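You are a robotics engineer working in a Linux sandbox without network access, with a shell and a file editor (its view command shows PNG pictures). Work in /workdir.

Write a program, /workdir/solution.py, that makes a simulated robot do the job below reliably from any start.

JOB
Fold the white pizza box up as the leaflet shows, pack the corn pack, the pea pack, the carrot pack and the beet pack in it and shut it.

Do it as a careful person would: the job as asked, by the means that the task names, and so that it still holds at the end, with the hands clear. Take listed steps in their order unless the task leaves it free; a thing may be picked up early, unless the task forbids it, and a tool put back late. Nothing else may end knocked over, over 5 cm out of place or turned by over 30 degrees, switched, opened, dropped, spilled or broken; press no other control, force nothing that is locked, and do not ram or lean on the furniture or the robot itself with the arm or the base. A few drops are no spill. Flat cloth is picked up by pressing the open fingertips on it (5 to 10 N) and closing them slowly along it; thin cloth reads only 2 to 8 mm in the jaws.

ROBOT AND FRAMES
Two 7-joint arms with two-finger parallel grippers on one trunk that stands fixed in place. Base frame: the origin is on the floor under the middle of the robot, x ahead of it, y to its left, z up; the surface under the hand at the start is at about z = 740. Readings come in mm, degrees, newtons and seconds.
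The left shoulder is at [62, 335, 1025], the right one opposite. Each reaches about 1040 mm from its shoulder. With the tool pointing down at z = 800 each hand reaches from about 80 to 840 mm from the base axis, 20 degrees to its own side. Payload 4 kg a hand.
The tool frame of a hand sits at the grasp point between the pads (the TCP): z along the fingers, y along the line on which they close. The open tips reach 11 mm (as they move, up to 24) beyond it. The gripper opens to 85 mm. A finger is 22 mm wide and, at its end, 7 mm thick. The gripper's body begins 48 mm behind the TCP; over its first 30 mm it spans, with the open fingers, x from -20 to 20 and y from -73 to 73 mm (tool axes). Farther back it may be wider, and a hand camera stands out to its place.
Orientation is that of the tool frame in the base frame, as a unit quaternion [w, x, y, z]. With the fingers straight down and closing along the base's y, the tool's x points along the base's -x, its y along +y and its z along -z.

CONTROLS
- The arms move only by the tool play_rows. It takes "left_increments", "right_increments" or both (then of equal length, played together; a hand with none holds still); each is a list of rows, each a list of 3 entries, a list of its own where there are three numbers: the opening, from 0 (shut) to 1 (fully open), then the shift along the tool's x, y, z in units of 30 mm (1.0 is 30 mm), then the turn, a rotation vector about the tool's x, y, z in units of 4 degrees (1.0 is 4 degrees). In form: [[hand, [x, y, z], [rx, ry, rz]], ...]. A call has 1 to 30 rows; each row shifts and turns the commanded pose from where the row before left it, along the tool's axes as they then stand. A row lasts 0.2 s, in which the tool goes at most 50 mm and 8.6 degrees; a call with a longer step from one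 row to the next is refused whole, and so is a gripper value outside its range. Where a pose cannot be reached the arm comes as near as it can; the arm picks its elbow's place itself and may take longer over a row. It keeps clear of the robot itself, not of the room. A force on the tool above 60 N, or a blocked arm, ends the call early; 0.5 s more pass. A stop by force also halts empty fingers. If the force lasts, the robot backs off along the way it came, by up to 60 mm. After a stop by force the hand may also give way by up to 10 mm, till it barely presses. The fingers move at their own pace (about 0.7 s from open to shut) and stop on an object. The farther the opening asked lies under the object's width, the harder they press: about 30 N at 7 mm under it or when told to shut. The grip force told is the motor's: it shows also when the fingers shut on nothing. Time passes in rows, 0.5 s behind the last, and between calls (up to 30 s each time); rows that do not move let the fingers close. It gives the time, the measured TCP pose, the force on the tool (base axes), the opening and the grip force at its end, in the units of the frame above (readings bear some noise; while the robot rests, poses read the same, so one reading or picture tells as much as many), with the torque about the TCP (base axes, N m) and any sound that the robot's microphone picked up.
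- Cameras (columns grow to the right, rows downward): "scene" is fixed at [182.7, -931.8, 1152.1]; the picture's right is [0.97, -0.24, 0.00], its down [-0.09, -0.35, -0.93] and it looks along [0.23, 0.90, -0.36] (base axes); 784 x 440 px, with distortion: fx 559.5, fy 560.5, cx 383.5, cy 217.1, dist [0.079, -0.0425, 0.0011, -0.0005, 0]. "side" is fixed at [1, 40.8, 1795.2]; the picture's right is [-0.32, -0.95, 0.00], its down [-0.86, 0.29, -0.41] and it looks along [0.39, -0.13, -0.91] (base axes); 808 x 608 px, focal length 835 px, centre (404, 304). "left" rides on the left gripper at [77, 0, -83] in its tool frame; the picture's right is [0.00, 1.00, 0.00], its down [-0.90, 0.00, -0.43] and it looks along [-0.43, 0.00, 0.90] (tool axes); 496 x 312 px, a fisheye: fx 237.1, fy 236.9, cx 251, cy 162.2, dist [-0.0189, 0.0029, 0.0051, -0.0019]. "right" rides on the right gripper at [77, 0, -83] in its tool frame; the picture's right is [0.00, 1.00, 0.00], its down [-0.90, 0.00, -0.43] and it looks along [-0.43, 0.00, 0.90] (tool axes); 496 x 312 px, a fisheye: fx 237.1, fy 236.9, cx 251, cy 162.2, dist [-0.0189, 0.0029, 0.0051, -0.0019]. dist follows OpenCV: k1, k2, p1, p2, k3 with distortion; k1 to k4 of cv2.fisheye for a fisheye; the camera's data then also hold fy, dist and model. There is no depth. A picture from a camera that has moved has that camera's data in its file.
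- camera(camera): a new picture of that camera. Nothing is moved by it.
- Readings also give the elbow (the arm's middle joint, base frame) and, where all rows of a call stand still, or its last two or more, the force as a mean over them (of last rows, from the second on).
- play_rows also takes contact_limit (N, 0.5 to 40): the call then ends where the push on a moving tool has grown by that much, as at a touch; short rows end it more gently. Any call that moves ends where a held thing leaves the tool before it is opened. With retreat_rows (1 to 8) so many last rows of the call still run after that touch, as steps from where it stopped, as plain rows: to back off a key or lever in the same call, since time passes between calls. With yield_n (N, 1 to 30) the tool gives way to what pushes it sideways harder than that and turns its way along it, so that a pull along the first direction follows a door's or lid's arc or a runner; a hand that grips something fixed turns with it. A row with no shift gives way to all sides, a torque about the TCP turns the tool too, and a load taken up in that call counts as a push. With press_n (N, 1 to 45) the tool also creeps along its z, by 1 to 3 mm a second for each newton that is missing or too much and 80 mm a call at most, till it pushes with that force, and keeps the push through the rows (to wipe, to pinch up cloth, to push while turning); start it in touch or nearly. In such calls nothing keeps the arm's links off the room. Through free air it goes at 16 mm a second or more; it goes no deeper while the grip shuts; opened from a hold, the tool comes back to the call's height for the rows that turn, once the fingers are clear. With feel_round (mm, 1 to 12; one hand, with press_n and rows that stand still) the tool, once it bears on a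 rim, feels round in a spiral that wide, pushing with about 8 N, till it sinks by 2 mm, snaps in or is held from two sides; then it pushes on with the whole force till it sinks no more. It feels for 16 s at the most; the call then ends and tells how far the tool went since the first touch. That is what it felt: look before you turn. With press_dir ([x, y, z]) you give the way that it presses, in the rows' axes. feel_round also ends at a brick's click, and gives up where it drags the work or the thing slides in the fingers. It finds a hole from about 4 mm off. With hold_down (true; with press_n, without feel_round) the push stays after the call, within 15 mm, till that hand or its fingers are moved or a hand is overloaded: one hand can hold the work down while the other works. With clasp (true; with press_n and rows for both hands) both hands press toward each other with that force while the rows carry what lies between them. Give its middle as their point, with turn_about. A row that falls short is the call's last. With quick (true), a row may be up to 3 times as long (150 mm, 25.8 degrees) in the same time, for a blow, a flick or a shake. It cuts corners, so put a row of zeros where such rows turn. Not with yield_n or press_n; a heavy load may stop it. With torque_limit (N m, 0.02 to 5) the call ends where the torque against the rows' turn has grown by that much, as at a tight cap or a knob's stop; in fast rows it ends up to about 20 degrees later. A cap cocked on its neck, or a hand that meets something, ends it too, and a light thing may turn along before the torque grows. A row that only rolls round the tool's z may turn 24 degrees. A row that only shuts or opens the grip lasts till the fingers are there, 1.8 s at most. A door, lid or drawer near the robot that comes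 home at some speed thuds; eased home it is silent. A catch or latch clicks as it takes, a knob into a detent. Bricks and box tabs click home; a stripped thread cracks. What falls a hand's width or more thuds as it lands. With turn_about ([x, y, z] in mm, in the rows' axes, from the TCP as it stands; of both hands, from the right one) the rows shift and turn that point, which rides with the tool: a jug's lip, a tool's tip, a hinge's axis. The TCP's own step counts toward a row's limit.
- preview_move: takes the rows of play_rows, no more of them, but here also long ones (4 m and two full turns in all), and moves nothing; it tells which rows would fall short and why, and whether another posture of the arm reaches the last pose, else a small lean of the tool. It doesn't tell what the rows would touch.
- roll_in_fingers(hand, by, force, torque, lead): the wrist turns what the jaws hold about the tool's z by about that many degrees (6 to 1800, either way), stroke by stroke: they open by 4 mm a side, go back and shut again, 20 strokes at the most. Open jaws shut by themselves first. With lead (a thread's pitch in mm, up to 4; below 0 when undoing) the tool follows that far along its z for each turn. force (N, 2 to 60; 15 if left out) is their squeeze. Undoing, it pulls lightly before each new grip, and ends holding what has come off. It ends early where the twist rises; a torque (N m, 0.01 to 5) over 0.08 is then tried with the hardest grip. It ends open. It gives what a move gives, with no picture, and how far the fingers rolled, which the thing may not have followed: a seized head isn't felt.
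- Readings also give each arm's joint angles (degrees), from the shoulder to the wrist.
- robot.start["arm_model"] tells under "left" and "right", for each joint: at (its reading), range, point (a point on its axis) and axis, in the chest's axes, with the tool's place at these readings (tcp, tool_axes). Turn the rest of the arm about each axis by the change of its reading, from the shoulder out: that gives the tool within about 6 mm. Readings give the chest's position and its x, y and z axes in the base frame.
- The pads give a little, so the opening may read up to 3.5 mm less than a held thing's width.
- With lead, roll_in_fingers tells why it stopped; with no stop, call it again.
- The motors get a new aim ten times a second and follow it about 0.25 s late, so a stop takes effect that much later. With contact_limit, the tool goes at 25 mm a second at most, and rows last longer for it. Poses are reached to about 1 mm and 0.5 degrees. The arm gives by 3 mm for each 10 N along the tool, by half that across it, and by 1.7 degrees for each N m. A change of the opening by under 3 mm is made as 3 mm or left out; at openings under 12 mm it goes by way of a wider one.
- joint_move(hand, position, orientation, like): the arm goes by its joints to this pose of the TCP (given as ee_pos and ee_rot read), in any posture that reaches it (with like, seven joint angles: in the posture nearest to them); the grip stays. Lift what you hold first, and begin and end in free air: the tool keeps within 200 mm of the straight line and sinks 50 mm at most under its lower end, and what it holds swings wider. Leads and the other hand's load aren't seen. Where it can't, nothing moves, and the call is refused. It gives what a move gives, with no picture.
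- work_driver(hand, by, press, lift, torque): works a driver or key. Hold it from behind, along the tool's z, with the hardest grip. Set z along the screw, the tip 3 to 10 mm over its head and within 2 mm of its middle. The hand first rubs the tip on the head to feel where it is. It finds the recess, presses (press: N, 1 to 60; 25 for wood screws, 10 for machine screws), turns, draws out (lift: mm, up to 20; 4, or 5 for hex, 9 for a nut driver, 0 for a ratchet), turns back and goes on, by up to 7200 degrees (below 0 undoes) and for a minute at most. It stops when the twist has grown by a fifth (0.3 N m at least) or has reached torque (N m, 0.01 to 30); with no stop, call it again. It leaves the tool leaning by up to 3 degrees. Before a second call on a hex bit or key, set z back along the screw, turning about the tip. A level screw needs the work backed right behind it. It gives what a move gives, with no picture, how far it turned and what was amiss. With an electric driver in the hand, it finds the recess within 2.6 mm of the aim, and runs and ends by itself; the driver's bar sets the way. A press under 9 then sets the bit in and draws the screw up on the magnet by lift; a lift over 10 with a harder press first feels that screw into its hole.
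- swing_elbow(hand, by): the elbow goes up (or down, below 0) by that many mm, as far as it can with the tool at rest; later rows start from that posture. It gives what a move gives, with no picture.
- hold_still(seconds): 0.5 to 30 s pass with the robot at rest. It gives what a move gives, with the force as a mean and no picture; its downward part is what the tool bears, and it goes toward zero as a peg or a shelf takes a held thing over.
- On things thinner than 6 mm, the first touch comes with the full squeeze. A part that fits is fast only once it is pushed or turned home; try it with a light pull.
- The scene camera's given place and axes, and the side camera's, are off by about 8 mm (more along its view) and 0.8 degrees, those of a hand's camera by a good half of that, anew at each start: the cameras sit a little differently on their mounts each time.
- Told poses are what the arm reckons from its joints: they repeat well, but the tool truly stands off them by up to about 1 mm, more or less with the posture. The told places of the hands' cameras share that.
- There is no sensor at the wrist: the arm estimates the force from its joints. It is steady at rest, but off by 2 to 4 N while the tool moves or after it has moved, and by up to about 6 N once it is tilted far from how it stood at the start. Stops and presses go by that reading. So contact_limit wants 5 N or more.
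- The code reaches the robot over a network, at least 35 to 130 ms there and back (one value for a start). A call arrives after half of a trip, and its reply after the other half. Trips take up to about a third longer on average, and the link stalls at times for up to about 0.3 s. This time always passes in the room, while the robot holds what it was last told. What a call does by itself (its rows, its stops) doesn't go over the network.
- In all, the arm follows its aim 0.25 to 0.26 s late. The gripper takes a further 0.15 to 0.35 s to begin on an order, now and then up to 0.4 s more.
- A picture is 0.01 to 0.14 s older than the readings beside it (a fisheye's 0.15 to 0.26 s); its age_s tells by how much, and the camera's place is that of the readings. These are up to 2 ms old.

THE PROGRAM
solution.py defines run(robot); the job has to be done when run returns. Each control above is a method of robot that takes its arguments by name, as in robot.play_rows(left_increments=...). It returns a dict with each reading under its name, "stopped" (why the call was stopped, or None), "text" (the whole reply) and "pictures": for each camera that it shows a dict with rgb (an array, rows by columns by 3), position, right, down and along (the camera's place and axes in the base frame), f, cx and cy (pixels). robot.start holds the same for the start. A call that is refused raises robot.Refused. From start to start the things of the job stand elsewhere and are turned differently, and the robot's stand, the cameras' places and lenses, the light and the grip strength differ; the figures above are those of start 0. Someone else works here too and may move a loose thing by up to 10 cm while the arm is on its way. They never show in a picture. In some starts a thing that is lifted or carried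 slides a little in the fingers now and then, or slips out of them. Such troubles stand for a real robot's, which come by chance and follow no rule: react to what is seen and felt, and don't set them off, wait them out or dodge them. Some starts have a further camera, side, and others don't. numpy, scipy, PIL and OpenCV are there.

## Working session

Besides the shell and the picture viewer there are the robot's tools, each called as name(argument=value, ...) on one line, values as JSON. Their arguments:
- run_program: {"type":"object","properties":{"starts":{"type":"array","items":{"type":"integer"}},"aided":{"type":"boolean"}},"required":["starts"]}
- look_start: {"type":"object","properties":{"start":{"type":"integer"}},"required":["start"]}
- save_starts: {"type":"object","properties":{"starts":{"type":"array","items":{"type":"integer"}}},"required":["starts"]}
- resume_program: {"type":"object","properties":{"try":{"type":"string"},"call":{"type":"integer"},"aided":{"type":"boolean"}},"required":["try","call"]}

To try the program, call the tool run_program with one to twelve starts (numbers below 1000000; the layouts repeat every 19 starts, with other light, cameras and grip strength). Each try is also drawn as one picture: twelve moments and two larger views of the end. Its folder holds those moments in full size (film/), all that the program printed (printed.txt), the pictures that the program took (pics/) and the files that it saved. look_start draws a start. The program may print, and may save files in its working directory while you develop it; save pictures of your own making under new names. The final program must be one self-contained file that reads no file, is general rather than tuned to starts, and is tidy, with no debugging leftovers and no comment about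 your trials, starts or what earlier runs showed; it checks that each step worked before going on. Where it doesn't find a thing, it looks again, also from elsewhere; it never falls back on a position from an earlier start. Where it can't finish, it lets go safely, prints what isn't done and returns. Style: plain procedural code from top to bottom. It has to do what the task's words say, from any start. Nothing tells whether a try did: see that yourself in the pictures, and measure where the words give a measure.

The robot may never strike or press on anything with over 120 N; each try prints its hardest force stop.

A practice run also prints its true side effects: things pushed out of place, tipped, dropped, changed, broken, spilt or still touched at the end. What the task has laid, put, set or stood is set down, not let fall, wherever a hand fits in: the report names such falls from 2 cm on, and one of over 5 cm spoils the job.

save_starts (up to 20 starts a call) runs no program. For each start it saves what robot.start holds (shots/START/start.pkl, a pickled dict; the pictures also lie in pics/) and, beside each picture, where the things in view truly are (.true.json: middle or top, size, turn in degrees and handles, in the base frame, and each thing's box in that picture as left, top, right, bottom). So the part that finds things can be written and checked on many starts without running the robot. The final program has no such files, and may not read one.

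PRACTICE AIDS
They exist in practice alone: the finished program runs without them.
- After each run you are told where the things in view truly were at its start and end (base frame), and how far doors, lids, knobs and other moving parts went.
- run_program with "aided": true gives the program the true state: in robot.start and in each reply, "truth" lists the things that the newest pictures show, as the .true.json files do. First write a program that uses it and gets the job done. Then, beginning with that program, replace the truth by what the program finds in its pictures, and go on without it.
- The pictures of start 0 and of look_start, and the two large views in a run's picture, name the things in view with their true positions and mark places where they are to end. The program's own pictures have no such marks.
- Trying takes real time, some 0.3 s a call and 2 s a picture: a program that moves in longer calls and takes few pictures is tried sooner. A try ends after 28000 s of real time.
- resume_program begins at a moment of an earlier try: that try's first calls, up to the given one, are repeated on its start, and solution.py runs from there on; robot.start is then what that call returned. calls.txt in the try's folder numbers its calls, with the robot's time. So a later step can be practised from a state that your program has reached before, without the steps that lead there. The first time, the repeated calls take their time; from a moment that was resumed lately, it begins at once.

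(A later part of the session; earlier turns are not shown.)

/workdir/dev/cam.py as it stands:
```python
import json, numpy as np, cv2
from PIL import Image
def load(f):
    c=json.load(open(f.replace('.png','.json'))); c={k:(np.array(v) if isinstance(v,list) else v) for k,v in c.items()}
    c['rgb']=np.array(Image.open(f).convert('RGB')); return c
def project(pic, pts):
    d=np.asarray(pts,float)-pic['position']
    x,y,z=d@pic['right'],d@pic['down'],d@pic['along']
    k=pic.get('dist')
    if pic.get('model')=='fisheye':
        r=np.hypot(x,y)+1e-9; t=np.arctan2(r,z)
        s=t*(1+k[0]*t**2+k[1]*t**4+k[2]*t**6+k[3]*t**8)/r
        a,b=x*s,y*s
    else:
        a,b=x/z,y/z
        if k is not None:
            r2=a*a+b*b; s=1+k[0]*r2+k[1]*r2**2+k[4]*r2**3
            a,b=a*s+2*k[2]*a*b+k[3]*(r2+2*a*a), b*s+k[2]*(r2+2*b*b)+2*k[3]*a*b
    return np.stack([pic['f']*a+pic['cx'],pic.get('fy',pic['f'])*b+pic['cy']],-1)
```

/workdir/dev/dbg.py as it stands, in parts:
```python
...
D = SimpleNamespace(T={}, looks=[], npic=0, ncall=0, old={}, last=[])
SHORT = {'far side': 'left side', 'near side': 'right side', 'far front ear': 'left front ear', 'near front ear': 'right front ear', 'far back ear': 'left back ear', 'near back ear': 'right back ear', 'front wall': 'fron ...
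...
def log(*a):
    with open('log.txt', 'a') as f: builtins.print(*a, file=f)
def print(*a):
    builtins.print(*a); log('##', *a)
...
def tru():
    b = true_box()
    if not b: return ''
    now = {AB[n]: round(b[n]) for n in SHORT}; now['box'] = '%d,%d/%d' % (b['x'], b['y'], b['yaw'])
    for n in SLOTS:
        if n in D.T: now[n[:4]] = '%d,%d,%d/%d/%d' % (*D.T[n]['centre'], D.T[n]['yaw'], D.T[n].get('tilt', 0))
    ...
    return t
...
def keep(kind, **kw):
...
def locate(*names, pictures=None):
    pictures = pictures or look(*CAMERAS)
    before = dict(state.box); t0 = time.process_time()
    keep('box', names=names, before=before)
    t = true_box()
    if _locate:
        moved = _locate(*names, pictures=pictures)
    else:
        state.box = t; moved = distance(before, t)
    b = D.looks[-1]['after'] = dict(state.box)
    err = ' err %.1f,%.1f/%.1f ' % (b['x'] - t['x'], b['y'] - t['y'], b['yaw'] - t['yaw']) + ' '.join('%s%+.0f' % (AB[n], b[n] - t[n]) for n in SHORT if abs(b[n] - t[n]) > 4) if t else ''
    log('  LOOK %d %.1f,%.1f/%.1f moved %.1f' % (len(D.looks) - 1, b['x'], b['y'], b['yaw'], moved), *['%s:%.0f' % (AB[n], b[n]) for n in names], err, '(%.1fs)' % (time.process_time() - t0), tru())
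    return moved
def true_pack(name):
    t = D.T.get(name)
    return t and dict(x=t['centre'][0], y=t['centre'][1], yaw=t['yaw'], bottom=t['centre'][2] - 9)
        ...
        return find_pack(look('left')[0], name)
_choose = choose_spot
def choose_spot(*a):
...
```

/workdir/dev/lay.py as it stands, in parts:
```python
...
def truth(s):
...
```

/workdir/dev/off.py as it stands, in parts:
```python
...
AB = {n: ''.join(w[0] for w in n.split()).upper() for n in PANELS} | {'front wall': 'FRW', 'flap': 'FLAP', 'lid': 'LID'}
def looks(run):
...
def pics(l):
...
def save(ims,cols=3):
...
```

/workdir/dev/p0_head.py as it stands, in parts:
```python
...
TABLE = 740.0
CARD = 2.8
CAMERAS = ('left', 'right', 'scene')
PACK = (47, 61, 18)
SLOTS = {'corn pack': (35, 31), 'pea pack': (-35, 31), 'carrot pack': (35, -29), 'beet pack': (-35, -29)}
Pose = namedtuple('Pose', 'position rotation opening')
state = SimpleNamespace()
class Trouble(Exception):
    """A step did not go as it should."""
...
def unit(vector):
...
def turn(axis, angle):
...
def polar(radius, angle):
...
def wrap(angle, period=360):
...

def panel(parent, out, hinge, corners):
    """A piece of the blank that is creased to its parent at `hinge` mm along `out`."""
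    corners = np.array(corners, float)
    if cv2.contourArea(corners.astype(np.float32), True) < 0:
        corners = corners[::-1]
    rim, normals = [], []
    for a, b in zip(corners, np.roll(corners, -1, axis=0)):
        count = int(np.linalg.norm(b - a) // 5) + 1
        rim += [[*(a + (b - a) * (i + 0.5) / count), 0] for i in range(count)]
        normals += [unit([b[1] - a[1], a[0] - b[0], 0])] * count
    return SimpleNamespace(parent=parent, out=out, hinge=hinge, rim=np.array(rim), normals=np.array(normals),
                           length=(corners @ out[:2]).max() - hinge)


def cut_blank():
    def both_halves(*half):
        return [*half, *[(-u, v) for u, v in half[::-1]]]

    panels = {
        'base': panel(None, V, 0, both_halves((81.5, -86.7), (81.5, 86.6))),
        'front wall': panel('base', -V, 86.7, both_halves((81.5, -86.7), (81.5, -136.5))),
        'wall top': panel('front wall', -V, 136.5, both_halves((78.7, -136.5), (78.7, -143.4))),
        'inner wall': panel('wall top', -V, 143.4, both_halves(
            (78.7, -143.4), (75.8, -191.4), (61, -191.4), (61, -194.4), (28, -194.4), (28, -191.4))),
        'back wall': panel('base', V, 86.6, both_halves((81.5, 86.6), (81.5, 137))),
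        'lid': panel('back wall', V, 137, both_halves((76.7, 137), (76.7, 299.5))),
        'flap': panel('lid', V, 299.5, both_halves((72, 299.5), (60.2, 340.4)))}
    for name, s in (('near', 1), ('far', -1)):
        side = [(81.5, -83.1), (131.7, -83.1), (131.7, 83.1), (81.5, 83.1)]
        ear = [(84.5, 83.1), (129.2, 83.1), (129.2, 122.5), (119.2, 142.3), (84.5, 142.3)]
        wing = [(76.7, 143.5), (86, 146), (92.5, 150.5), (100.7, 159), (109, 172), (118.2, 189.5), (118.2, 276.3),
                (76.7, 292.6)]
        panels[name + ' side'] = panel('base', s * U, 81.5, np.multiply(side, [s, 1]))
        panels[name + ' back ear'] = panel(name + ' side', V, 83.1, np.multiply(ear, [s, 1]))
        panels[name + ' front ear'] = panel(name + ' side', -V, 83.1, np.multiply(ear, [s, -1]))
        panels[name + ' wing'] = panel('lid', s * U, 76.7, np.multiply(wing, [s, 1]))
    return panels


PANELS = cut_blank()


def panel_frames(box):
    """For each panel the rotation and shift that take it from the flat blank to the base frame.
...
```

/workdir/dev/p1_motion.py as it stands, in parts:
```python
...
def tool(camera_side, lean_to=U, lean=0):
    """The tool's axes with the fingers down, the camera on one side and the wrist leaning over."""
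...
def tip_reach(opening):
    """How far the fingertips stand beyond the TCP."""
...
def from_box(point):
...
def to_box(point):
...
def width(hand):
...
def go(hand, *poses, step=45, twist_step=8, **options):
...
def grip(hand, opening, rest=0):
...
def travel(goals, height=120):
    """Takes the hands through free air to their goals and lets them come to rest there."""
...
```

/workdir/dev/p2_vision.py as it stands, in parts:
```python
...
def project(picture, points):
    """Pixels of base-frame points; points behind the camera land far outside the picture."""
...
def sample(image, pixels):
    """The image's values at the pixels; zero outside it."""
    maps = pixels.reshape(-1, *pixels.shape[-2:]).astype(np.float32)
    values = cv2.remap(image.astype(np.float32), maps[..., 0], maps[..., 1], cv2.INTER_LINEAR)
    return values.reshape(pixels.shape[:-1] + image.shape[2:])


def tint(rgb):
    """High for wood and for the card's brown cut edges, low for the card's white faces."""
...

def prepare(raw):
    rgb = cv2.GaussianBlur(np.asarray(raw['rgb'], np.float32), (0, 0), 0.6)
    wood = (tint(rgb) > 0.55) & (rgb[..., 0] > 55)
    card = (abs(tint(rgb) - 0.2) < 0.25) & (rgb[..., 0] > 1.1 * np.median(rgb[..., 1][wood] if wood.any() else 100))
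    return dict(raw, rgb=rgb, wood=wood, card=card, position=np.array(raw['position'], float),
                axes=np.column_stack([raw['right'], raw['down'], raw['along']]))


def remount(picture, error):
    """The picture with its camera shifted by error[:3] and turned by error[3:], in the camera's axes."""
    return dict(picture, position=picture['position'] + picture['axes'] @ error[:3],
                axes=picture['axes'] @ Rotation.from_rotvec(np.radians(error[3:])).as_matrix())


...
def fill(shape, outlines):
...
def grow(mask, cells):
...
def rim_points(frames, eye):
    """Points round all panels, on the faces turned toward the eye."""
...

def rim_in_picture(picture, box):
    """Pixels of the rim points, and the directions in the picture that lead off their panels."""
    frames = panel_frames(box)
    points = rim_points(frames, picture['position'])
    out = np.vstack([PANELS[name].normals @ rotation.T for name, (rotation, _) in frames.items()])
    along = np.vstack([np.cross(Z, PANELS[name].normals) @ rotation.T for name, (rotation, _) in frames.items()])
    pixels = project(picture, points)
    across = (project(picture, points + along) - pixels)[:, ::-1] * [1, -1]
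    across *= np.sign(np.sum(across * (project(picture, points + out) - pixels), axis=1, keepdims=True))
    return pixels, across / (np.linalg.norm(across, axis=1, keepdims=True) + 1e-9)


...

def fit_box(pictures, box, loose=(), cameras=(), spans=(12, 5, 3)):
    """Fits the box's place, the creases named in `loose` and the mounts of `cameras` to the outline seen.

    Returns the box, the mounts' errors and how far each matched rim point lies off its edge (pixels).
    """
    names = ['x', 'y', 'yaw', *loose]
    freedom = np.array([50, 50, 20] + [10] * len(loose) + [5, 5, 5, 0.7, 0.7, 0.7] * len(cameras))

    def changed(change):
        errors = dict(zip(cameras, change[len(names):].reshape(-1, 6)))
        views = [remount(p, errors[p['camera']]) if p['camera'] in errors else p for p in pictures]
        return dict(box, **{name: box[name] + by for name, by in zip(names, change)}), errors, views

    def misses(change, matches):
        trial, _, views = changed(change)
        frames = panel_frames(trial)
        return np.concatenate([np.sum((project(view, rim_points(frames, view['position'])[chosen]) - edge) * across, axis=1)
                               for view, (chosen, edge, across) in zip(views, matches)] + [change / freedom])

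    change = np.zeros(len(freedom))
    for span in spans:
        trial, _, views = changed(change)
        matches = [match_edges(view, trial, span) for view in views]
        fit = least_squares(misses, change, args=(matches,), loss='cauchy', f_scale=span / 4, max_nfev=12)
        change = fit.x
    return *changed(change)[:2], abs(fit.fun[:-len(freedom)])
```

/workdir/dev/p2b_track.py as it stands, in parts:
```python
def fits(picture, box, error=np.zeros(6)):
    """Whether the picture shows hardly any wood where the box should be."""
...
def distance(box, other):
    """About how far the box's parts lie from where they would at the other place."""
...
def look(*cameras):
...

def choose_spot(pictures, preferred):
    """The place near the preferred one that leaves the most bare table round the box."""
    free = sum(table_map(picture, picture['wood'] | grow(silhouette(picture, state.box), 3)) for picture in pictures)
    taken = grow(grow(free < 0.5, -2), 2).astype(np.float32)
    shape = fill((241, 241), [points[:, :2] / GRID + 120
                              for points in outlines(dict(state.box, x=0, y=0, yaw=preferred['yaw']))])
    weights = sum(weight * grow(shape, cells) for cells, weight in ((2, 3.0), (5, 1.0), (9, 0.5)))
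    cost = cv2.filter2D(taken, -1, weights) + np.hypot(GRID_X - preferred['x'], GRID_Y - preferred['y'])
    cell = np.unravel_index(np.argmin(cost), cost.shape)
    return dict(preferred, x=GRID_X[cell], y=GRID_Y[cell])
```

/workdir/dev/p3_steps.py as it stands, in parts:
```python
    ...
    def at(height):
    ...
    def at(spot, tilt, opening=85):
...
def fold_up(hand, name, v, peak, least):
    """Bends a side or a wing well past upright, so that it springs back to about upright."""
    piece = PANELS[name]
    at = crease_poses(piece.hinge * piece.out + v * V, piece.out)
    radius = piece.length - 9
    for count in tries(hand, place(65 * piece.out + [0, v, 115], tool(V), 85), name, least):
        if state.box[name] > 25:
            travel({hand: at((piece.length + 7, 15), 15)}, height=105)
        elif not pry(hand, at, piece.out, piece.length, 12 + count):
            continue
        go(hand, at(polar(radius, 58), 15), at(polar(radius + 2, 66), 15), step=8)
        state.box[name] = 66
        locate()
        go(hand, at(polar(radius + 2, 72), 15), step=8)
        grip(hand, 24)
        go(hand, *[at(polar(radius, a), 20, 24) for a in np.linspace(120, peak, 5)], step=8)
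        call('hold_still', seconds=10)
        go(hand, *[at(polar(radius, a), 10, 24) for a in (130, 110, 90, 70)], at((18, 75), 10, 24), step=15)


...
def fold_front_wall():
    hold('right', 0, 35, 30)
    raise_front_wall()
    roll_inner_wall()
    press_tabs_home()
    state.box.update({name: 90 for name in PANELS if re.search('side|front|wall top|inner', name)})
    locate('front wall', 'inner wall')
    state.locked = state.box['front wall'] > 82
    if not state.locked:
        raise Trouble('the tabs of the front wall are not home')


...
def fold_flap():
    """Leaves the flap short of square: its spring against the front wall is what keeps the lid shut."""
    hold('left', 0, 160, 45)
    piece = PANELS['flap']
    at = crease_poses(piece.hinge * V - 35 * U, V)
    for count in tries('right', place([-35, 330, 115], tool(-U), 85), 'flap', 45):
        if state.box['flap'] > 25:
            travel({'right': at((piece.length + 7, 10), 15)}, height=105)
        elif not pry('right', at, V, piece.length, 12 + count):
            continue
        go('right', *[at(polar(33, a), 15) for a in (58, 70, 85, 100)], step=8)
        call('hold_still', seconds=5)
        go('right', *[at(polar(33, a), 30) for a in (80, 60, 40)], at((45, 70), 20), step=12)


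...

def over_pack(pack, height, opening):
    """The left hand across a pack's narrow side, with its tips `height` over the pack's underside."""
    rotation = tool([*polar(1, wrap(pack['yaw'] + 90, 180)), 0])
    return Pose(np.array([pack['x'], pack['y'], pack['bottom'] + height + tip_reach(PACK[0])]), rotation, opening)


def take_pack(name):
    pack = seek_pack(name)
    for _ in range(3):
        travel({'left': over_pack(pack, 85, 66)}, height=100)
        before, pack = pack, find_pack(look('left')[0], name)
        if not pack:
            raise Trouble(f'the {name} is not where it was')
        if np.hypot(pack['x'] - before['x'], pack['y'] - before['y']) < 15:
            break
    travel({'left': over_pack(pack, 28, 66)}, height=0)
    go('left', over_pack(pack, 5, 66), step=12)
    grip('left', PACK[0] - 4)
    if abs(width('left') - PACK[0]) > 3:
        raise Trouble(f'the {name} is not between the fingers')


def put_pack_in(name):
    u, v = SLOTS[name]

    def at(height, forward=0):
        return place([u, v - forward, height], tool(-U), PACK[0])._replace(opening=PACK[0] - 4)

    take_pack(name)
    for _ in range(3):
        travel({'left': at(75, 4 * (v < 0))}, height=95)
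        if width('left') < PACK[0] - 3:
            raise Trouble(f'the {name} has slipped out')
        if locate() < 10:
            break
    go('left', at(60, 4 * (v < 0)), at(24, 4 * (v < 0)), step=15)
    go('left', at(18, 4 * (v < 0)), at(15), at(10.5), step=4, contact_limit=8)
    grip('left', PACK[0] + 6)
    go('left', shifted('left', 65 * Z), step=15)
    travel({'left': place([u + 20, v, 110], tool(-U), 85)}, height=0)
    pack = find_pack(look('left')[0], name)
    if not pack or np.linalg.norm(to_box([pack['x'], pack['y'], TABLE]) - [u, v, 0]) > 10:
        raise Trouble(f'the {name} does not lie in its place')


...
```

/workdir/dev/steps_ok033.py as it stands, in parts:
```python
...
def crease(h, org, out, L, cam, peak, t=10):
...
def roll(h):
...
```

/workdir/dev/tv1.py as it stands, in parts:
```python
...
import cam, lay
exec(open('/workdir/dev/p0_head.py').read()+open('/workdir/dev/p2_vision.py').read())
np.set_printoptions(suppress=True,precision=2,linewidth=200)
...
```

View /workdir/a.png

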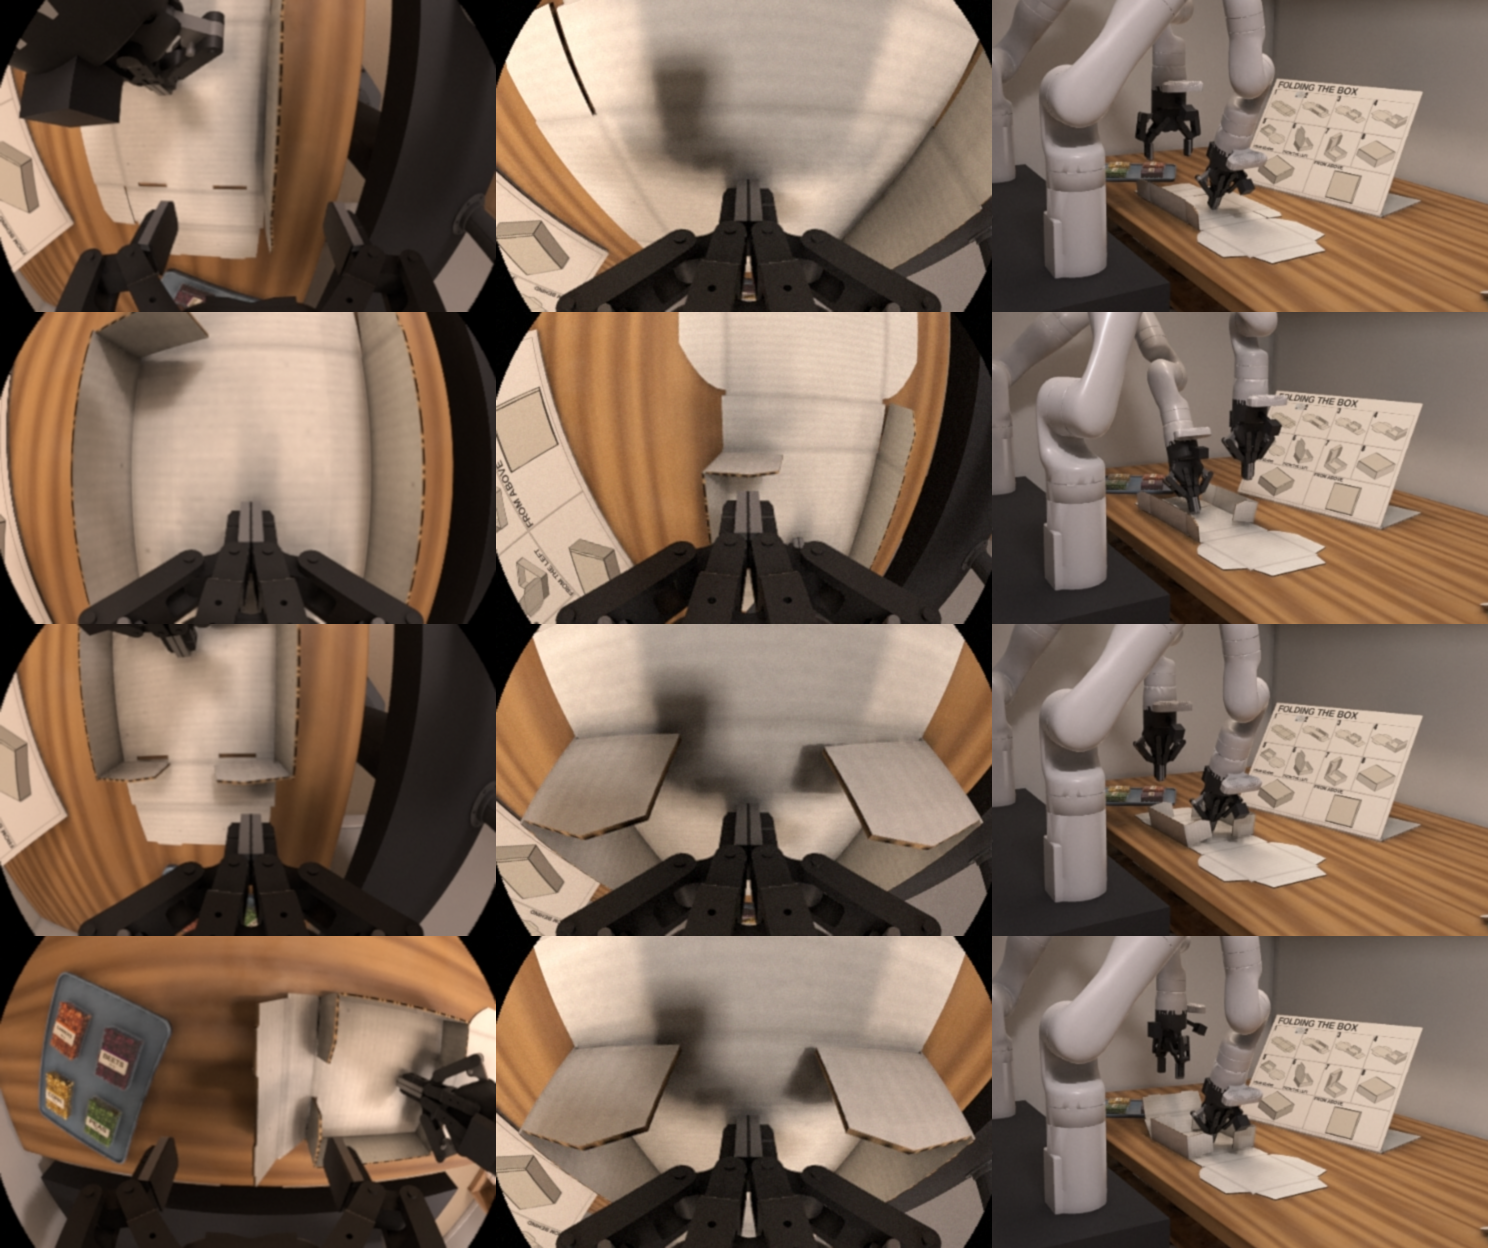

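```bash
cd /workdir && python3 - <<'E'
s=open('dev/p2_vision.py').read()
a=s.index('def prepare'); b=s.index('def remount')
s=s[:a]+'''def prepare(raw):
    """The picture with masks of wood and card, and with a whiteness that is nil on wood in any light."""
    rgb = cv2.GaussianBlur(np.asarray(raw['rgb'], np.float32), (0, 0), 0.6)
    wood = (tint(rgb) > 0.6) & (rgb[..., 0] > 55)
    red, green, blue = np.median(rgb[wood], axis=0) if wood.any() else (150, 100, 60)
    card = (abs(tint(rgb) - 0.2) < 0.25) & (rgb[..., 0] > 0.9 * green)
    layers = np.dstack([tint(rgb), rgb[..., 2] - rgb[..., 0] * blue / red]).astype(np.float32)
    return dict(raw, rgb=rgb, wood=wood, card=card, layers=layers, position=np.array(raw['position'], float),
                axes=np.column_stack([raw['right'], raw['down'], raw['along']]))


'''+s[b:]
s=s.replace("cv2.remap(image.astype(np.float32),","cv2.remap(np.asarray(image, np.float32),")
a=s.index('def rim_in_picture'); b=s.index('def fit_box')
s=s[:a]+'''def covered(frames, eye, points, beyond):
    """Whether the line from the eye to each point, drawn on by the share `beyond`, goes through card."""
    hit = np.zeros(len(points), bool)
    for name, (rotation, shift) in frames.items():
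        start, rays = (eye - shift) @ rotation, (points - eye) @ rotation
        share = (np.sign(start[2]) * CARD / 2 - start[2]) / (rays[:, 2] + 1e-9)
        spots = start + share[:, None] * rays
        piece = PANELS[name]
        inside = np.all(spots @ piece.bounds[:, :3].T <= piece.bounds[:, 3], axis=1)
        hit |= inside & (share > 0) & (share < 1 + beyond)
    return hit


def match_edges(picture, box, span):
    """Pairs rim points with steps from white card to wood or to a brown cut edge, within `span` pixels.

    Returns the points' numbers, the steps' pixels and the directions across them.
    """
    frames, eye = panel_frames(box), picture['position']
    points = rim_points(frames, eye)
    out = np.vstack([PANELS[name].normals @ rotation.T for name, (rotation, _) in frames.items()])
    along = np.vstack([PANELS[name].tangents @ rotation.T for name, (rotation, _) in frames.items()])
    cut_shows = CUT & (np.sum(out * (eye - points), axis=1) > 0.4 * np.linalg.norm(eye - points, axis=1))
    bare_behind = ~covered(frames, eye, points + 4 * out, 9)
    chosen = np.flatnonzero((cut_shows | bare_behind) & ~covered(frames, eye, points, -0.004))
    pixels, beside, outside = (project(picture, (points + by)[chosen]) for by in (0, along, out))
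    across = (beside - pixels)[:, ::-1] * [1, -1]
    across *= (np.sign(np.sum(across * (outside - pixels), axis=1)) / (np.linalg.norm(across, axis=1) + 1e-9))[:, None]

    steps = np.arange(-span - 2, span + 2.1, 0.5)
    brown, white = np.moveaxis(sample(picture['layers'], pixels[:, None] + steps[:, None] * across[:, None]), -1, 0)
    likely = ((brown[:, 8:] > np.maximum(brown[:, :-8] + 0.14, 0.4)) & (brown[:, :-8] < 0.6)
              & (white[:, :-8] > np.maximum(1.6 * white[:, 8:], 15)))
    fall = np.maximum(white[:, 3:-5] - white[:, 5:-3], 0)
    peak = np.argmax(fall * likely / (1 + (steps[4:-4] / span) ** 2), axis=1)
    weights = fall ** 2 * (abs(np.arange(fall.shape[1]) - peak[:, None]) <= 3) + 1e-9
    offsets = weights @ steps[4:-4] / weights.sum(axis=1)
    found = (fall * likely).max(axis=1) > 4
    return chosen[found], (pixels + offsets[:, None] * across)[found], across[found]


'''+s[b:]
open('dev/p2_vision.py','w').write(s)

s=open('dev/p0_head.py').read()
a=s.index('def panel('); b=s.index('def cut_blank')
s=s[:a]+'''def panel(parent, out, hinge, corners):
    """A piece of the blank that is creased to its parent at `hinge` mm along `out`."""
    corners = np.array(corners, float)
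    if cv2.contourArea(corners.astype(np.float32), True) < 0:
        corners = corners[::-1]
    rim, tangents = [], []
    for a, b in zip(corners, np.roll(corners, -1, axis=0)):
        count = int(np.linalg.norm(b - a) // 5) + 1
        rim += [[*(a + (b - a) * (i + 0.5) / count), 0] for i in range(count)]
        tangents += [unit([*(b - a), 0])] * count
    rim, normals = np.array(rim), np.cross(tangents, Z)
    sides = np.unique(normals, axis=0)
    return SimpleNamespace(parent=parent, out=out, hinge=hinge, length=(rim @ out).max() - hinge, rim=rim,
                           tangents=np.array(tangents), normals=normals, bounds=np.c_[sides, (rim @ sides.T).max(axis=0)])


'''+s[b:]
s=s.replace('''PANELS = cut_blank()
''','''def cut_rims(panels):
    """For the rim points of all panels, whether they lie on a cut edge and not on a crease."""
    beyond = np.vstack([piece.rim + piece.normals for piece in panels.values()])
    return ~np.any([np.all(beyond @ piece.bounds[:, :3].T < piece.bounds[:, 3], axis=1) for piece in panels.values()], axis=0)


PANELS = cut_blank()
CUT = cut_rims(PANELS)
''')
open('dev/p0_head.py','w').write(s)

s=open('dev/p2b_track.py').read()
a=s.index('def choose_spot')
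s=s[:a]+'''def scan_crease(pictures, box, name):
    """The box with one crease at the angle for which most of its rim lies on edges in the pictures."""
    return max((dict(box, **{name: angle}) for angle in range(-4, 112, 4)),
               key=lambda trial: sum(len(match_edges(picture, trial, 3)[0]) for picture in pictures))


def follow_box(pictures, box, creases):
    """The box fitted to the pictures from a first guess, or None if it is not about there."""
    def loose():
        return [name for name in PANELS if (name in creases or box[name] > 8) and not (state.locked and name in TRAY)]

    box = fit_box(pictures, box, loose(), spans=(16, 6))[0]
    for name in creases:
        box = scan_crease(pictures, box, name)
    box, _, misses = fit_box(pictures, box, loose(), spans=(8, 3))
    return box if np.sum(misses < 1.5) > 100 and all(fits(picture, box) for picture in pictures) else None


def locate(*creases, pictures=None):
    """Finds the box again and measures the named creases. Returns how far the box has moved."""
    pictures = pictures or look(*CAMERAS)
    before = state.box
    box = (follow_box(pictures, before, creases)
           or follow_box(pictures, search_box(pictures, before, before['yaw'] + np.arange(-48, 49, 4)), creases))
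    if not box:
        raise Trouble('the box does not look as it should')
    state.box = box
    return distance(box, before)


'''+s[a:]
open('dev/p2b_track.py','w').write(s)
s=open('dev/p0_head.py').read()
s=s.replace("CUT = cut_rims(PANELS)\n","CUT = cut_rims(PANELS)\nTRAY = [name for name in PANELS if re.search('side|front|wall top|inner', name)]\n")
open('dev/p0_head.py','w').write(s)
E
cat > dev/tv2.py <<'E'
exec(open('/workdir/dev/off.py').read())
_fb=fit_box
def fit_box(*a,**k):
    global M; r=_fb(*a,**k); M=r[2]; return r
_sb=search_box
def search_box(*a):
    global SR; SR=True; return _sb(*a)
for run in sys.argv[1:]:
    E=[]; N=[]; t0=time.time()
    for i,l in enumerate(looks(run)):
        if l['kind']!='box': continue
        if 'back wall' in l['names'] and run<'036': break
        state.box=l['before']; state.locked=l['locked']; P=pics(l); t=l['truth']; SR=False
        try: locate(*l['names'],pictures=P)
        except Trouble: print(i,'LOST',np.sum(M<1.5),[fits(p,t) for p in P]); continue
        b=state.box; e=[b[k]-t[k] for k in('x','y','yaw')]; E.append(e); N.append(np.sum(M<1.5))
        bad=['%s%s %.0f/%.0f'%('*'*(n in l['names']),AB[n],b[n],t[n]) for n in PANELS if abs(b[n]-t[n])>(3 if n in l['names'] else 8) and l['age'].get(n,9)<4]
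        if bad or SR or max(map(abs,e))>1.5: print(i,'S'*SR,np.array(e),N[-1],*bad)
    print(run,'mean',np.mean(E,0),'sd',np.std(E,0),'min inliers',min(N),'%.1fs'%((time.time()-t0)/len(E)))
E
python3 dev/tv1.py | grep -v '^   ' | cut -c45-; (OMP_NUM_THREADS=1 python3 dev/tv2.py 035_start3 > /tmp/o1 2>&1 &  OMP_NUM_THREADS=1 python3 dev/tv2.py 035_start2 > /tmp/o2 2>&1; wait); cat /tmp/o1 /tmp/o2
```

```text
0] [ 448.88 -135.12  141.14] [448.0, -135.0] 141.0 2082 0.23 0.97 1.2 0.9
8] [ 441.99 -175.38  209.71] [442.0, -176.0] 210.0 2236 0.21 0.97 1.2 1.0
6] [ 394.1  -195.41  174.72] [394.0, -196.0] 175.0 2274 0.24 0.98 1.2 1.0
88] [ 334.12 -168.    186.65] [334.0, -168.0] 187.0 2293 0.23 0.98 1.3 0.9
0] [482.43 -71.88 179.9 ] [483.0, -72.0] 180.0 2350 0.27 0.96 1.2 0.9
76] [ 423.38 -172.96  174.27] [424.0, -173.0] 174.0 2028 0.23 0.98 1.3 1.1
16  [1.57 0.61 0.12] 476
17  [1.66 0.46 0.24] 507
26  [ 1.17 -0.25 -0.3 ] 492 FFE 75/89
28  [-0.09  0.19 -0.08] 841 WT 62/81 *IW 17/98 NFE 100/90
35  [-0.91 -0.76  0.33] 494 NBE 77/88
36  [ 0.72 -1.37  0.17] 626 FBE 119/88
37  [ 0.64 -0.66  0.1 ] 537 FBE 105/88
38  [ 1.03 -0.64 -0.47] 455 NBE 75/88
39  [ 0.73 -0.92 -0.39] 484 FBE 106/88
40  [ 0.8  -1.69 -0.37] 633 FBE 98/88
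42  [ 0.59 -0.66 -0.42] 473 NBE 61/88
035_start3 mean [ 0.37 -0.04  0.08] sd [0.64 0.68 0.3 ] min inliers 318 0.3s
9  [-0.04 -0.   -0.15] 340 NS 57/20
30  [0.15 0.99 0.44] 427 *FRW 63/47 IW -18/14
31  [ 0.75  1.43 -0.17] 784 WT 70/89 *IW 84/90 FFE -33/90
36  [ 0.16 -0.79 -0.05] 434 NBE 75/90
37  [ 0.18 -0.68  0.38] 310 NBE 54/90
38  [ 0.1  -0.72  0.46] 409 NBE 73/90
39  [ 1.37 -1.55  0.19] 494
40  [ 1.58 -0.78  0.22] 478 FBE 112/88
42  [ 1.18 -0.48 -0.45] 437 FBE 111/88
035_start2 mean [ 0.4  -0.   -0.07] sd [0.43 0.59 0.27] min inliers 310 0.3s
```

```bash
cd /workdir && python3 - <<'E'
s=open('dev/p2b_track.py').read()
a=s.index('    def loose():'); b=s.index('    return box if np.sum')
s=s[:a]+'''    springy = ('back wall', 'lid', 'flap') if state.locked else ('near side', 'far side')
    loose = [name for name in springy if box[name] > 8]
    box = fit_box(pictures, box, loose, spans=(16, 6))[0]
    for name in creases:
        box = scan_crease(pictures, box, name)
    box, _, misses = fit_box(pictures, box, sorted({*loose, *creases}), spans=(6, 3))
'''+s[b:]
s+='''

# ---------------------------------------------------------------- finding the packs

HUES = {'corn pack': (45, 10), 'pea pack': (95, 30), 'carrot pack': (17, 9), 'beet pack': (322, 32)}


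def patch(length, breadth, yaw):
    corners = np.array([[1, 1], [1, -1], [-1, -1], [-1, 1]]) * [length / 2, breadth / 2]
    return fill((101, 101), [corners @ turn(Z, yaw)[:2, :2].T + 50]).astype(np.float32)


def find_pack(picture, name, top=TABLE + 21):
    """Where a white label lies across a pack of the vegetable's colour; None if nowhere."""
    rgb = picture['rgb']
    pale = rgb[abs(tint(rgb) - 0.2) < 0.25]
    white = np.median(pale[pale[:, 1] >= np.percentile(pale[:, 1], 98)], axis=0)
    xs, ys = np.meshgrid(*(middle + np.arange(-300., 300) for middle in picture['position'][:2]))
    flat = sample(rgb, project(picture, np.dstack([xs, ys, np.full_like(xs, top)]))) / white
    hue, saturation, value = cv2.split(cv2.cvtColor(cv2.GaussianBlur(flat, (0, 0), 1), cv2.COLOR_RGB2HSV))
    label = (saturation < 0.3) & (flat[..., 0] > 0.42) & (flat[..., 0] > 0.88 * flat[..., 2])
    label = grow(grow(label, 1), -1)
    colour = (abs(wrap(hue - HUES[name][0])) < HUES[name][1]) & (saturation > 0.3) & (value > 0.08)

    def share(mask, area):
        return cv2.filter2D(mask.astype(np.float32), -1, area / area.sum())

    best = (0.9, None)
    for yaw in range(0, 180, 3):
        middle, whole = patch(38, 19, yaw), patch(*PACK[:2], yaw)
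        ring = patch(PACK[0] + 16, PACK[1] + 16, yaw) - whole
        score = (2 * np.sqrt(abs(share(label, middle) * share(colour, whole - middle)))
                 - share(label, whole - middle) - 0.5 * share(colour, middle) - 0.4 * share(colour, ring))
        cell = np.unravel_index(np.argmax(score), score.shape)
        if score[cell] > best[0]:
            best = (score[cell], dict(x=xs[cell], y=ys[cell], yaw=yaw, bottom=top - PACK[2], score=score[cell]))
    return best[1]


def seek_pack(name):
    """Looks for the pack from above the tray's side of the table, then from nearer the box."""
    for x, y in ((420, 190), (400, 60), (350, 260), (460, 260), (400, -60)):
        travel({'left': Pose(np.array([x, y, TABLE + 210]), tool(U, -U, 12), 85)}, height=150)
        pack = find_pack(look('left')[0], name)
        if pack:
            return pack
    raise Trouble(f'the {name} is not to be seen')
'''
open('dev/p2b_track.py','w').write(s)
E
cat > dev/tv3.py <<'E'
exec(open('/workdir/dev/off.py').read())
import lay
res=pickle.load(open('/tmp/cal.pkl','rb'))
for s,(P,b) in res.items():
    T=lay.truth(s); t0=time.time()
    for k in (0,4):
        o=[]
        for n in SLOTS:
            p=find_pack(P[k],n,762); t=T[n]
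            o.append('%.1f,%.1f/%.0f s%.2f'%(p['x']-t['centre'][0],p['y']-t['centre'][1],wrap(p['yaw']-t['yaw'],180),p['score']) if p else 'none(%d)'%(t['centre'][1]-P[k]['position'][1]))
        print(s,k,' | '.join(o))
print(time.time()-t0)
E
python3 dev/tv3.py
```

```text
2 0 1.3,0.1/4 s1.00 | 1.3,-2.9/0 s1.13 | 2.3,-1.9/-4 s0.96 | 2.3,-3.9/-1 s1.15
2 4 1.4,0.9/4 s1.11 | 2.4,-3.1/0 s1.22 | 1.4,-3.1/-13 s1.08 | 2.4,-4.1/-1 s1.19
3 0 none(356) | -0.6,-0.8/6 s1.24 | -218.6,-537.8/32 s1.42 | -0.6,-0.8/2 s1.29
3 4 none(357) | -1.7,0.6/6 s1.16 | -113.7,-608.4/-25 s1.05 | -0.7,0.6/2 s1.11
1 0 2.2,-0.1/-7 s1.06 | none(342) | none(340) | none(401)
1 4 none(280) | none(342) | none(340) | none(401)
12 0 none(305) | none(342) | -11.6,-59.8/6 s1.07 | 4.4,-0.8/3 s1.17
12 4 none(305) | none(342) | -2.5,1.0/-6 s1.05 | none(258)
14 0 none(319) | none(306) | 32.2,4.8/-90 s1.32 | -0.8,1.8/0 s0.99
14 4 none(320) | none(307) | 2.4,-1.1/0 s1.07 | 2.4,1.9/0 s0.92
17 0 none(356) | none(323) | -0.7,-1.6/3 s1.00 | -4.7,-1.6/3 s0.92
17 4 none(356) | none(323) | -0.8,0.2/-9 s0.97 | none(236)
31.344599962234497
```

```bash
cd /workdir && cat > /tmp/t.py <<'E'
exec(open('/workdir/dev/off.py').read())
import lay
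res=pickle.load(open('/tmp/cal.pkl','rb')); A={n:[] for n in SLOTS}
data=[(P[0],lay.truth(s)) for s,(P,b) in res.items()]
for run,i in (('035_start3',27),('035_start2',30),('035_start11',24)):
    L=looks(run); l=[l for l in L if l.get('names')==('front wall',)][-1]; data.append((pics(l)[0],l['T']))
X,Y=np.meshgrid(np.arange(-40,40.1,.5),np.arange(-40,40.1,.5))
for p,T in data:
    o=[]
    for n in SLOTS:
        t=T[n]; f=sample(p['rgb'],project(p,np.dstack([X,Y,0*X])@turn(Z,t['yaw']).T+[*t['centre'][:2],762])); A[n].append(f)
        band=f[(abs(X)<20)&(abs(Y)>13)&(abs(Y)<28)].mean(0); lab=f[(abs(X)<16)&(abs(Y)<8)].mean(0); r=np.log(band/lab)
        o.append('%5.2f %5.2f %5.2f'%(r[0],r[1]-r[0],r[2]-r[0]))
    w=np.log(np.median(p['rgb'][p['wood']],0)/lab)
    print(' | '.join(o),' wood %.2f %.2f %.2f'%(w[0],w[1]-w[0],w[2]-w[0]),lab.round())
Image.fromarray(np.vstack([np.hstack(A[n][1:]+[np.mean(A[n],0)]) for n in ('corn pack','beet pack')]).astype(np.uint8)).save('a.png')
E
python3 /tmp/t.py
```

```text
-0.10 -0.17 -0.63 | -0.59  0.14 -0.16 | -0.28 -0.39 -0.59 | -0.75 -0.25 -0.10  wood -0.20 -0.23 -0.60 [191. 168. 146.]
-0.20 -0.09 -0.38 | -0.63  0.18 -0.05 | -0.32 -0.35 -0.52 | -0.76 -0.22 -0.06  wood -0.24 -0.23 -0.56 [200. 168. 145.]
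-0.10 -0.14 -0.54 | -0.52  0.12 -0.15 | -0.30 -0.32 -0.46 | -0.65 -0.23 -0.09  wood -0.10 -0.21 -0.56 [210. 186. 167.]
-0.17 -0.12 -0.48 | -0.62  0.16 -0.09 | -0.29 -0.41 -0.60 | -0.75 -0.23 -0.08  wood -0.13 -0.20 -0.51 [207. 177. 151.]
-0.14 -0.12 -0.45 | -0.58  0.16 -0.08 | -0.23 -0.45 -0.67 | -0.73 -0.25 -0.11  wood -0.22 -0.23 -0.58 [218. 187. 158.]
-0.17 -0.08 -0.32 | -0.56  0.15 -0.04 | -0.30 -0.33 -0.46 | -0.69 -0.23 -0.09  wood -0.26 -0.24 -0.60 [184. 170. 158.]
-0.21 -0.10 -0.38 | -0.61  0.16 -0.01 | -0.36 -0.33 -0.44 | -0.76 -0.16 -0.01  wood -0.20 -0.23 -0.54 [168. 138. 116.]
-0.19 -0.15 -0.56 | -0.67  0.18 -0.10 | -0.51 -0.34 -0.51 | -0.79 -0.22 -0.05  wood -0.23 -0.23 -0.59 [180. 157. 134.]
-0.20 -0.09 -0.36 | -0.35  0.08 -0.09 | -0.37 -0.36 -0.53 | -0.75 -0.19 -0.05  wood -0.20 -0.25 -0.62 [156. 134. 115.]
```

View /workdir/a.png

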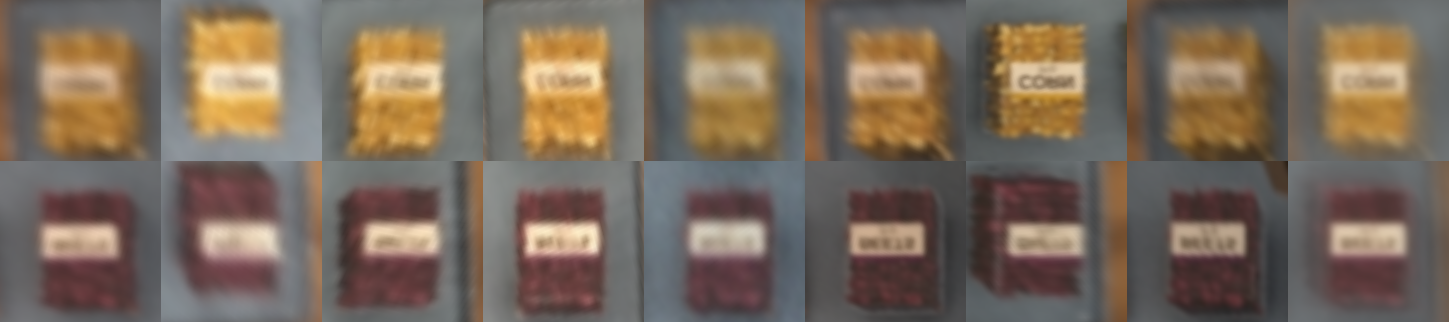

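```bash
cd /workdir && python3 - <<'E'
s=open('dev/p2b_track.py').read()
a=s.index('HUES ='); b=s.index('def seek_pack')
s=s[:a]+'''# Each vegetable's red, green and blue as shares of its white label's.
COLOURS = {'corn pack': (0.84, 0.75, 0.52), 'pea pack': (0.55, 0.64, 0.50),
           'carrot pack': (0.73, 0.50, 0.42), 'beet pack': (0.48, 0.38, 0.44)}


def hue(shares):
    red, green, blue = np.moveaxis(np.log(shares), -1, 0)
    vector = np.stack([red, 2 * (green - red), blue - red], -1)
    return vector / (np.linalg.norm(vector, axis=-1, keepdims=True) + 1e-9)


def match_label(picture, name, centre, yaw, reach, cell):
    """The best place near `centre` for a white label across a pack of the right colour, turned by `yaw`."""
    def axis(half):
        return cell * np.arange(-(half // cell), half // cell + 1)

    points = np.dstack(np.meshgrid(axis(reach), axis(reach), 0)) @ turn(Z, yaw).T + centre
    flat = sample(picture['rgb'], project(picture, points)) + 1
    label = np.outer(np.clip((8.5 - abs(axis(26))) / 2 + 0.5, 0, 1), np.clip((19 - abs(axis(21))) / 2 + 0.5, 0, 1))
    ends = [np.outer(side * axis(26) > 12, abs(axis(21)) < 20) for side in (1, -1)]

    def mean(image, area):
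        return cv2.filter2D(image, -1, area / area.sum())

    blue = cv2.morphologyEx(flat[..., 2], cv2.MORPH_CLOSE, np.ones((int(2 // cell) | 1,) * 2))
    whole = np.ones_like(label)
    spread = np.sqrt(abs(mean(blue ** 2, whole) - mean(blue, whole) ** 2) + 25)
    score = (mean(blue, label) - mean(blue, 1 - label)) * label.std() / spread
    likely = score > 0.5
    for end in ends:
        likeness = hue(mean(flat, end)[likely] / mean(flat, label)[likely]) @ hue(COLOURS[name])
        score[likely] -= 6 * np.maximum(0.97 - likeness, 0)
    best = np.unravel_index(np.argmax(score), score.shape)
    return SimpleNamespace(score=score[best], top=points[best], yaw=yaw)


def find_pack(picture, name, near=None):
    """The middle of the pack's top and the heading of its narrow side; None if it is not in the picture."""
    centre, reach = (picture['position'], 300) if near is None else (near, 130)
    pack = max((match_label(picture, name, [*centre[:2], TABLE + 21], yaw, reach, 3) for yaw in range(0, 180, 10)),
               key=lambda match: match.score)
    pack = max((match_label(picture, name, pack.top, pack.yaw + by, 36, 0.7) for by in range(-12, 13)),
               key=lambda match: match.score)
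    return pack if pack.score > 0.7 else None


'''+s[b:]
open('dev/p2b_track.py','w').write(s)
E
cat > dev/tv3.py <<'E'
exec(open('/workdir/dev/off.py').read())
import lay
res=pickle.load(open('/tmp/cal.pkl','rb'))
data=[(P[0],lay.truth(s)) for s,(P,b) in res.items()]
for run in ('035_start3','035_start2','035_start11'):
    L=looks(run); l=[l for l in L if l.get('names')==('front wall',)][-1]; data.append((pics(l)[0],l['T']))
for p0,T in data:
    t0=time.time(); o=[]
    for n in SLOTS:
        t=T[n]; p=find_pack(p0,n,np.array(t['centre'])+30)
        o.append('%.1f,%.1f/%.0f s%.2f'%(*(p.top-t['centre'])[:2],wrap(p.yaw-t['yaw'],180),p.score) if p else 'none')
    print(' | '.join(o))
print(time.time()-t0)
p0=prepare(cam.load('/workdir/runs/033_start0/pics/251_left.png')); print([find_pack(p0,n) for n in SLOTS])
L=looks('035_start3')
for i in (29,33,35,42,44,46):
    print(i,[(p['camera'],n,q.score.round(2),q.top.round()) for p in pics(L[i])[:2] for n in SLOTS if (q:=find_pack(p,n)) and np.linalg.norm(q.top-L[i]['T'][n]['centre'])>20])
E
python3 dev/tv3.py
```

```text
1.7,0.6/0 s0.82 | 1.7,-0.1/0 s0.82 | 1.4,-0.7/1 s0.85 | 1.1,-0.1/0 s0.85
0.5,1.7/4 s0.74 | 0.4,1.3/0 s0.80 | -0.0,0.7/0 s0.83 | 0.1,0.7/0 s0.84
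0.1,0.2/0 s0.81 | 1.4,0.4/3 s0.81 | 0.2,0.2/1 s0.83 | -0.0,0.4/2 s0.83
-0.2,1.6/0 s0.77 | -0.9,2.0/0 s0.79 | 0.3,1.3/0 s0.84 | 0.4,1.3/-1 s0.83
-0.2,1.8/-1 s0.75 | -0.3,2.5/-1 s0.79 | 0.2,1.2/-1 s0.85 | 0.0,1.7/-1 s0.85
none | -1.9,1.6/0 s0.78 | -2.3,0.6/-1 s0.83 | -1.9,1.2/0 s0.84
-0.7,0.7/2 s0.73 | -1.6,0.6/0 s0.76 | -1.0,0.2/0 s0.83 | -1.1,0.3/0 s0.83
0.9,1.2/0 s0.80 | 0.8,1.6/0 s0.81 | -41.4,64.1/7 s0.74 | 0.0,1.0/1 s0.84
none | none | -1.9,1.6/1 s0.83 | -1.4,0.6/1 s0.83
1.7993509769439697
[namespace(score=np.float64(0.7330264462711561), top=array([372.58, -77.24, 761.  ]), yaw=98), namespace(score=np.float64(0.7371102291405355), top=array([441.22, -81.  , 761.  ]), yaw=89), namespace(score=np.float64(0.8377126440296904), top=array([375.2, -14.1, 761. ]), yaw=90), namespace(score=np.float64(0.8385257260807477), top=array([442.6 , -16.42, 761.  ]), yaw=89)]
29 []
33 []
35 []
42 []
44 []
46 []
```

```bash
cd /workdir && python3 - <<'E'
s=open('dev/p2b_track.py').read()
s=s.replace('''        likeness = hue(mean(flat, end)[likely] / mean(flat, label)[likely]) @ hue(COLOURS[name])
        score[likely] -= 6 * np.maximum(0.97 - likeness, 0)
''','''        seen = hue(mean(flat, end)[likely] / mean(flat, label)[likely])
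        nearest = np.max(seen @ hue(list(COLOURS.values())).T, axis=1, initial=0.96)
        score[likely] -= 8 * (nearest - seen @ hue(COLOURS[name]))
''').replace("int(2 // cell) | 1","int(4 // cell) | 1").replace("pack.score > 0.7","pack.score > 0.62")
open('dev/p2b_track.py','w').write(s)

s=open('dev/p3_steps.py').read()
a=s.index('def over_pack'); b=s.index('def put_pack_in')
s=s[:a]+'''def over_pack(pack, height, opening):
    """The left hand across a pack's narrow side, with its tips `height` over the pack's underside."""
    rotation = tool([*polar(1, wrap(pack.yaw + 90, 180)), 0])
    return Pose(pack.top + (height - PACK[2] + tip_reach(PACK[0])) * Z, rotation, opening)


def take_pack(name):
    pack = seek_pack(name)
    for _ in range(3):
        travel({'left': over_pack(pack, 75, 66)}, height=100)
        before, pack = pack, find_pack(look('left')[0], name, pack.top)
        if not pack:
            raise Trouble(f'the {name} is not where it was')
        if np.linalg.norm(pack.top - before.top) < 15:
            break
    travel({'left': over_pack(pack, 30, 66)}, height=0)
    go('left', over_pack(pack, 5, 66), step=5, contact_limit=8)
    grip('left', PACK[0] - 4)
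    if abs(width('left') - PACK[0]) > 3:
        raise Trouble(f'the {name} is not between the fingers')


'''+s[b:]
s=s.replace('''    pack = find_pack(look('left')[0], name)
    if not pack or np.linalg.norm(to_box([pack['x'], pack['y'], TABLE]) - [u, v, 0]) > 10:''','''    pack = find_pack(look('left')[0], name, from_box([u, v, 0]))
    if not pack or np.linalg.norm(to_box(pack.top)[:2] - [u, v]) > 10:''')
s=s.replace('''        go(hand, at(polar(radius, 58), 15), at(polar(radius + 2, 66), 15), step=8)
        state.box[name] = 66
''','''        go(hand, at(polar(radius - 5, 60), 22), at(polar(radius - 6, 73), 20), step=6)
        state.box[name] = 70
''')
s=s.replace('''        go('right', *[at(polar(33, a), 15) for a in (58, 70, 85, 100)], step=8)''','''        go('right', at(polar(29, 62), 20), *[at(polar(33, a), 15) for a in (75, 85, 100)], step=8)''')
s=s.replace('''    state.box.update({name: 90 for name in PANELS if re.search('side|front|wall top|inner', name)})
    locate('front wall', 'inner wall')
''','''    state.box.update(dict.fromkeys(TRAY, 89.5))
    locate('front wall')
''')
open('dev/p3_steps.py','w').write(s)

s=open('dev/dbg.py').read()
a=s.index('def true_pack'); b=s.index('_choose = ')
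s=s[:a]+'''def find_pack(picture, name, *a):
    keep('pack', name=name, before=dict(state.box), near=a)
    p = _find_pack(picture, name, *a); t = D.T.get(name)
    log('  PACK %d' % (len(D.looks) - 1), name, p and '%.1f,%.1f/%d s%.2f' % (*p.top[:2], p.yaw, p.score), p and t and 'err %.1f,%.1f/%.0f' % (*(p.top - t['centre'])[:2], wrap(p.yaw - t['yaw'], 180)), tru())
    return p
'''+s[b:]
s=s.replace("for n in SHORT if abs(b[n] - t[n]) > 4)","for n in SHORT if abs(b[n] - t[n]) > 4 and D.looks[-1]['age'][n] < 4)")
open('dev/dbg.py','w').write(s)
E
python3 dev/tv3.py | cut -c1-150; ./mk
```

```text
1.7,0.6/0 s0.82 | 1.7,-0.1/0 s0.83 | 1.4,-0.7/1 s0.85 | 1.1,-0.1/0 s0.85
0.5,1.7/1 s0.75 | 0.4,1.3/0 s0.80 | -0.0,0.7/0 s0.83 | 0.1,0.7/0 s0.85
0.1,0.1/1 s0.81 | 0.3,-0.8/1 s0.82 | 0.2,0.2/1 s0.83 | -0.0,0.4/2 s0.83
-0.2,1.6/0 s0.78 | -0.9,2.0/0 s0.79 | 0.3,1.3/0 s0.84 | 0.4,1.3/-1 s0.83
-0.3,2.4/-2 s0.77 | -0.3,2.5/-1 s0.79 | 0.2,1.2/-1 s0.85 | 0.0,1.7/-1 s0.85
-1.5,0.6/3 s0.69 | -1.9,1.6/0 s0.78 | -2.3,0.6/-1 s0.83 | -1.9,1.2/0 s0.85
-0.6,1.6/2 s0.74 | -1.6,0.6/0 s0.77 | -1.6,0.6/0 s0.84 | -1.1,0.3/0 s0.83
0.9,1.2/0 s0.81 | 0.8,1.6/0 s0.82 | -41.7,65.6/7 s0.74 | 0.0,1.0/1 s0.84
-0.7,1.9/5 s0.66 | none | -1.9,1.6/1 s0.83 | -1.4,0.6/1 s0.84
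1.7866020202636719
[namespace(score=np.float64(0.803687002736554), top=array([373.48, -77.32, 761.  ]), yaw=95), namespace(score=np.float64(0.7644162285294209), top=arra
29 [('right', 'beet pack', np.float64(0.64), array([582., -82., 761.]))]
33 [('right', 'beet pack', np.float64(0.65), array([ 563., -269.,  761.]))]
35 [('right', 'beet pack', np.float64(0.64), array([ 564., -264.,  761.]))]
42 [('left', 'beet pack', np.float64(0.66), array([ 543., -344.,  761.]))]
44 []
46 [('left', 'carrot pack', np.float64(0.63), array([376., 164., 761.]))]
1099 solution.py
```

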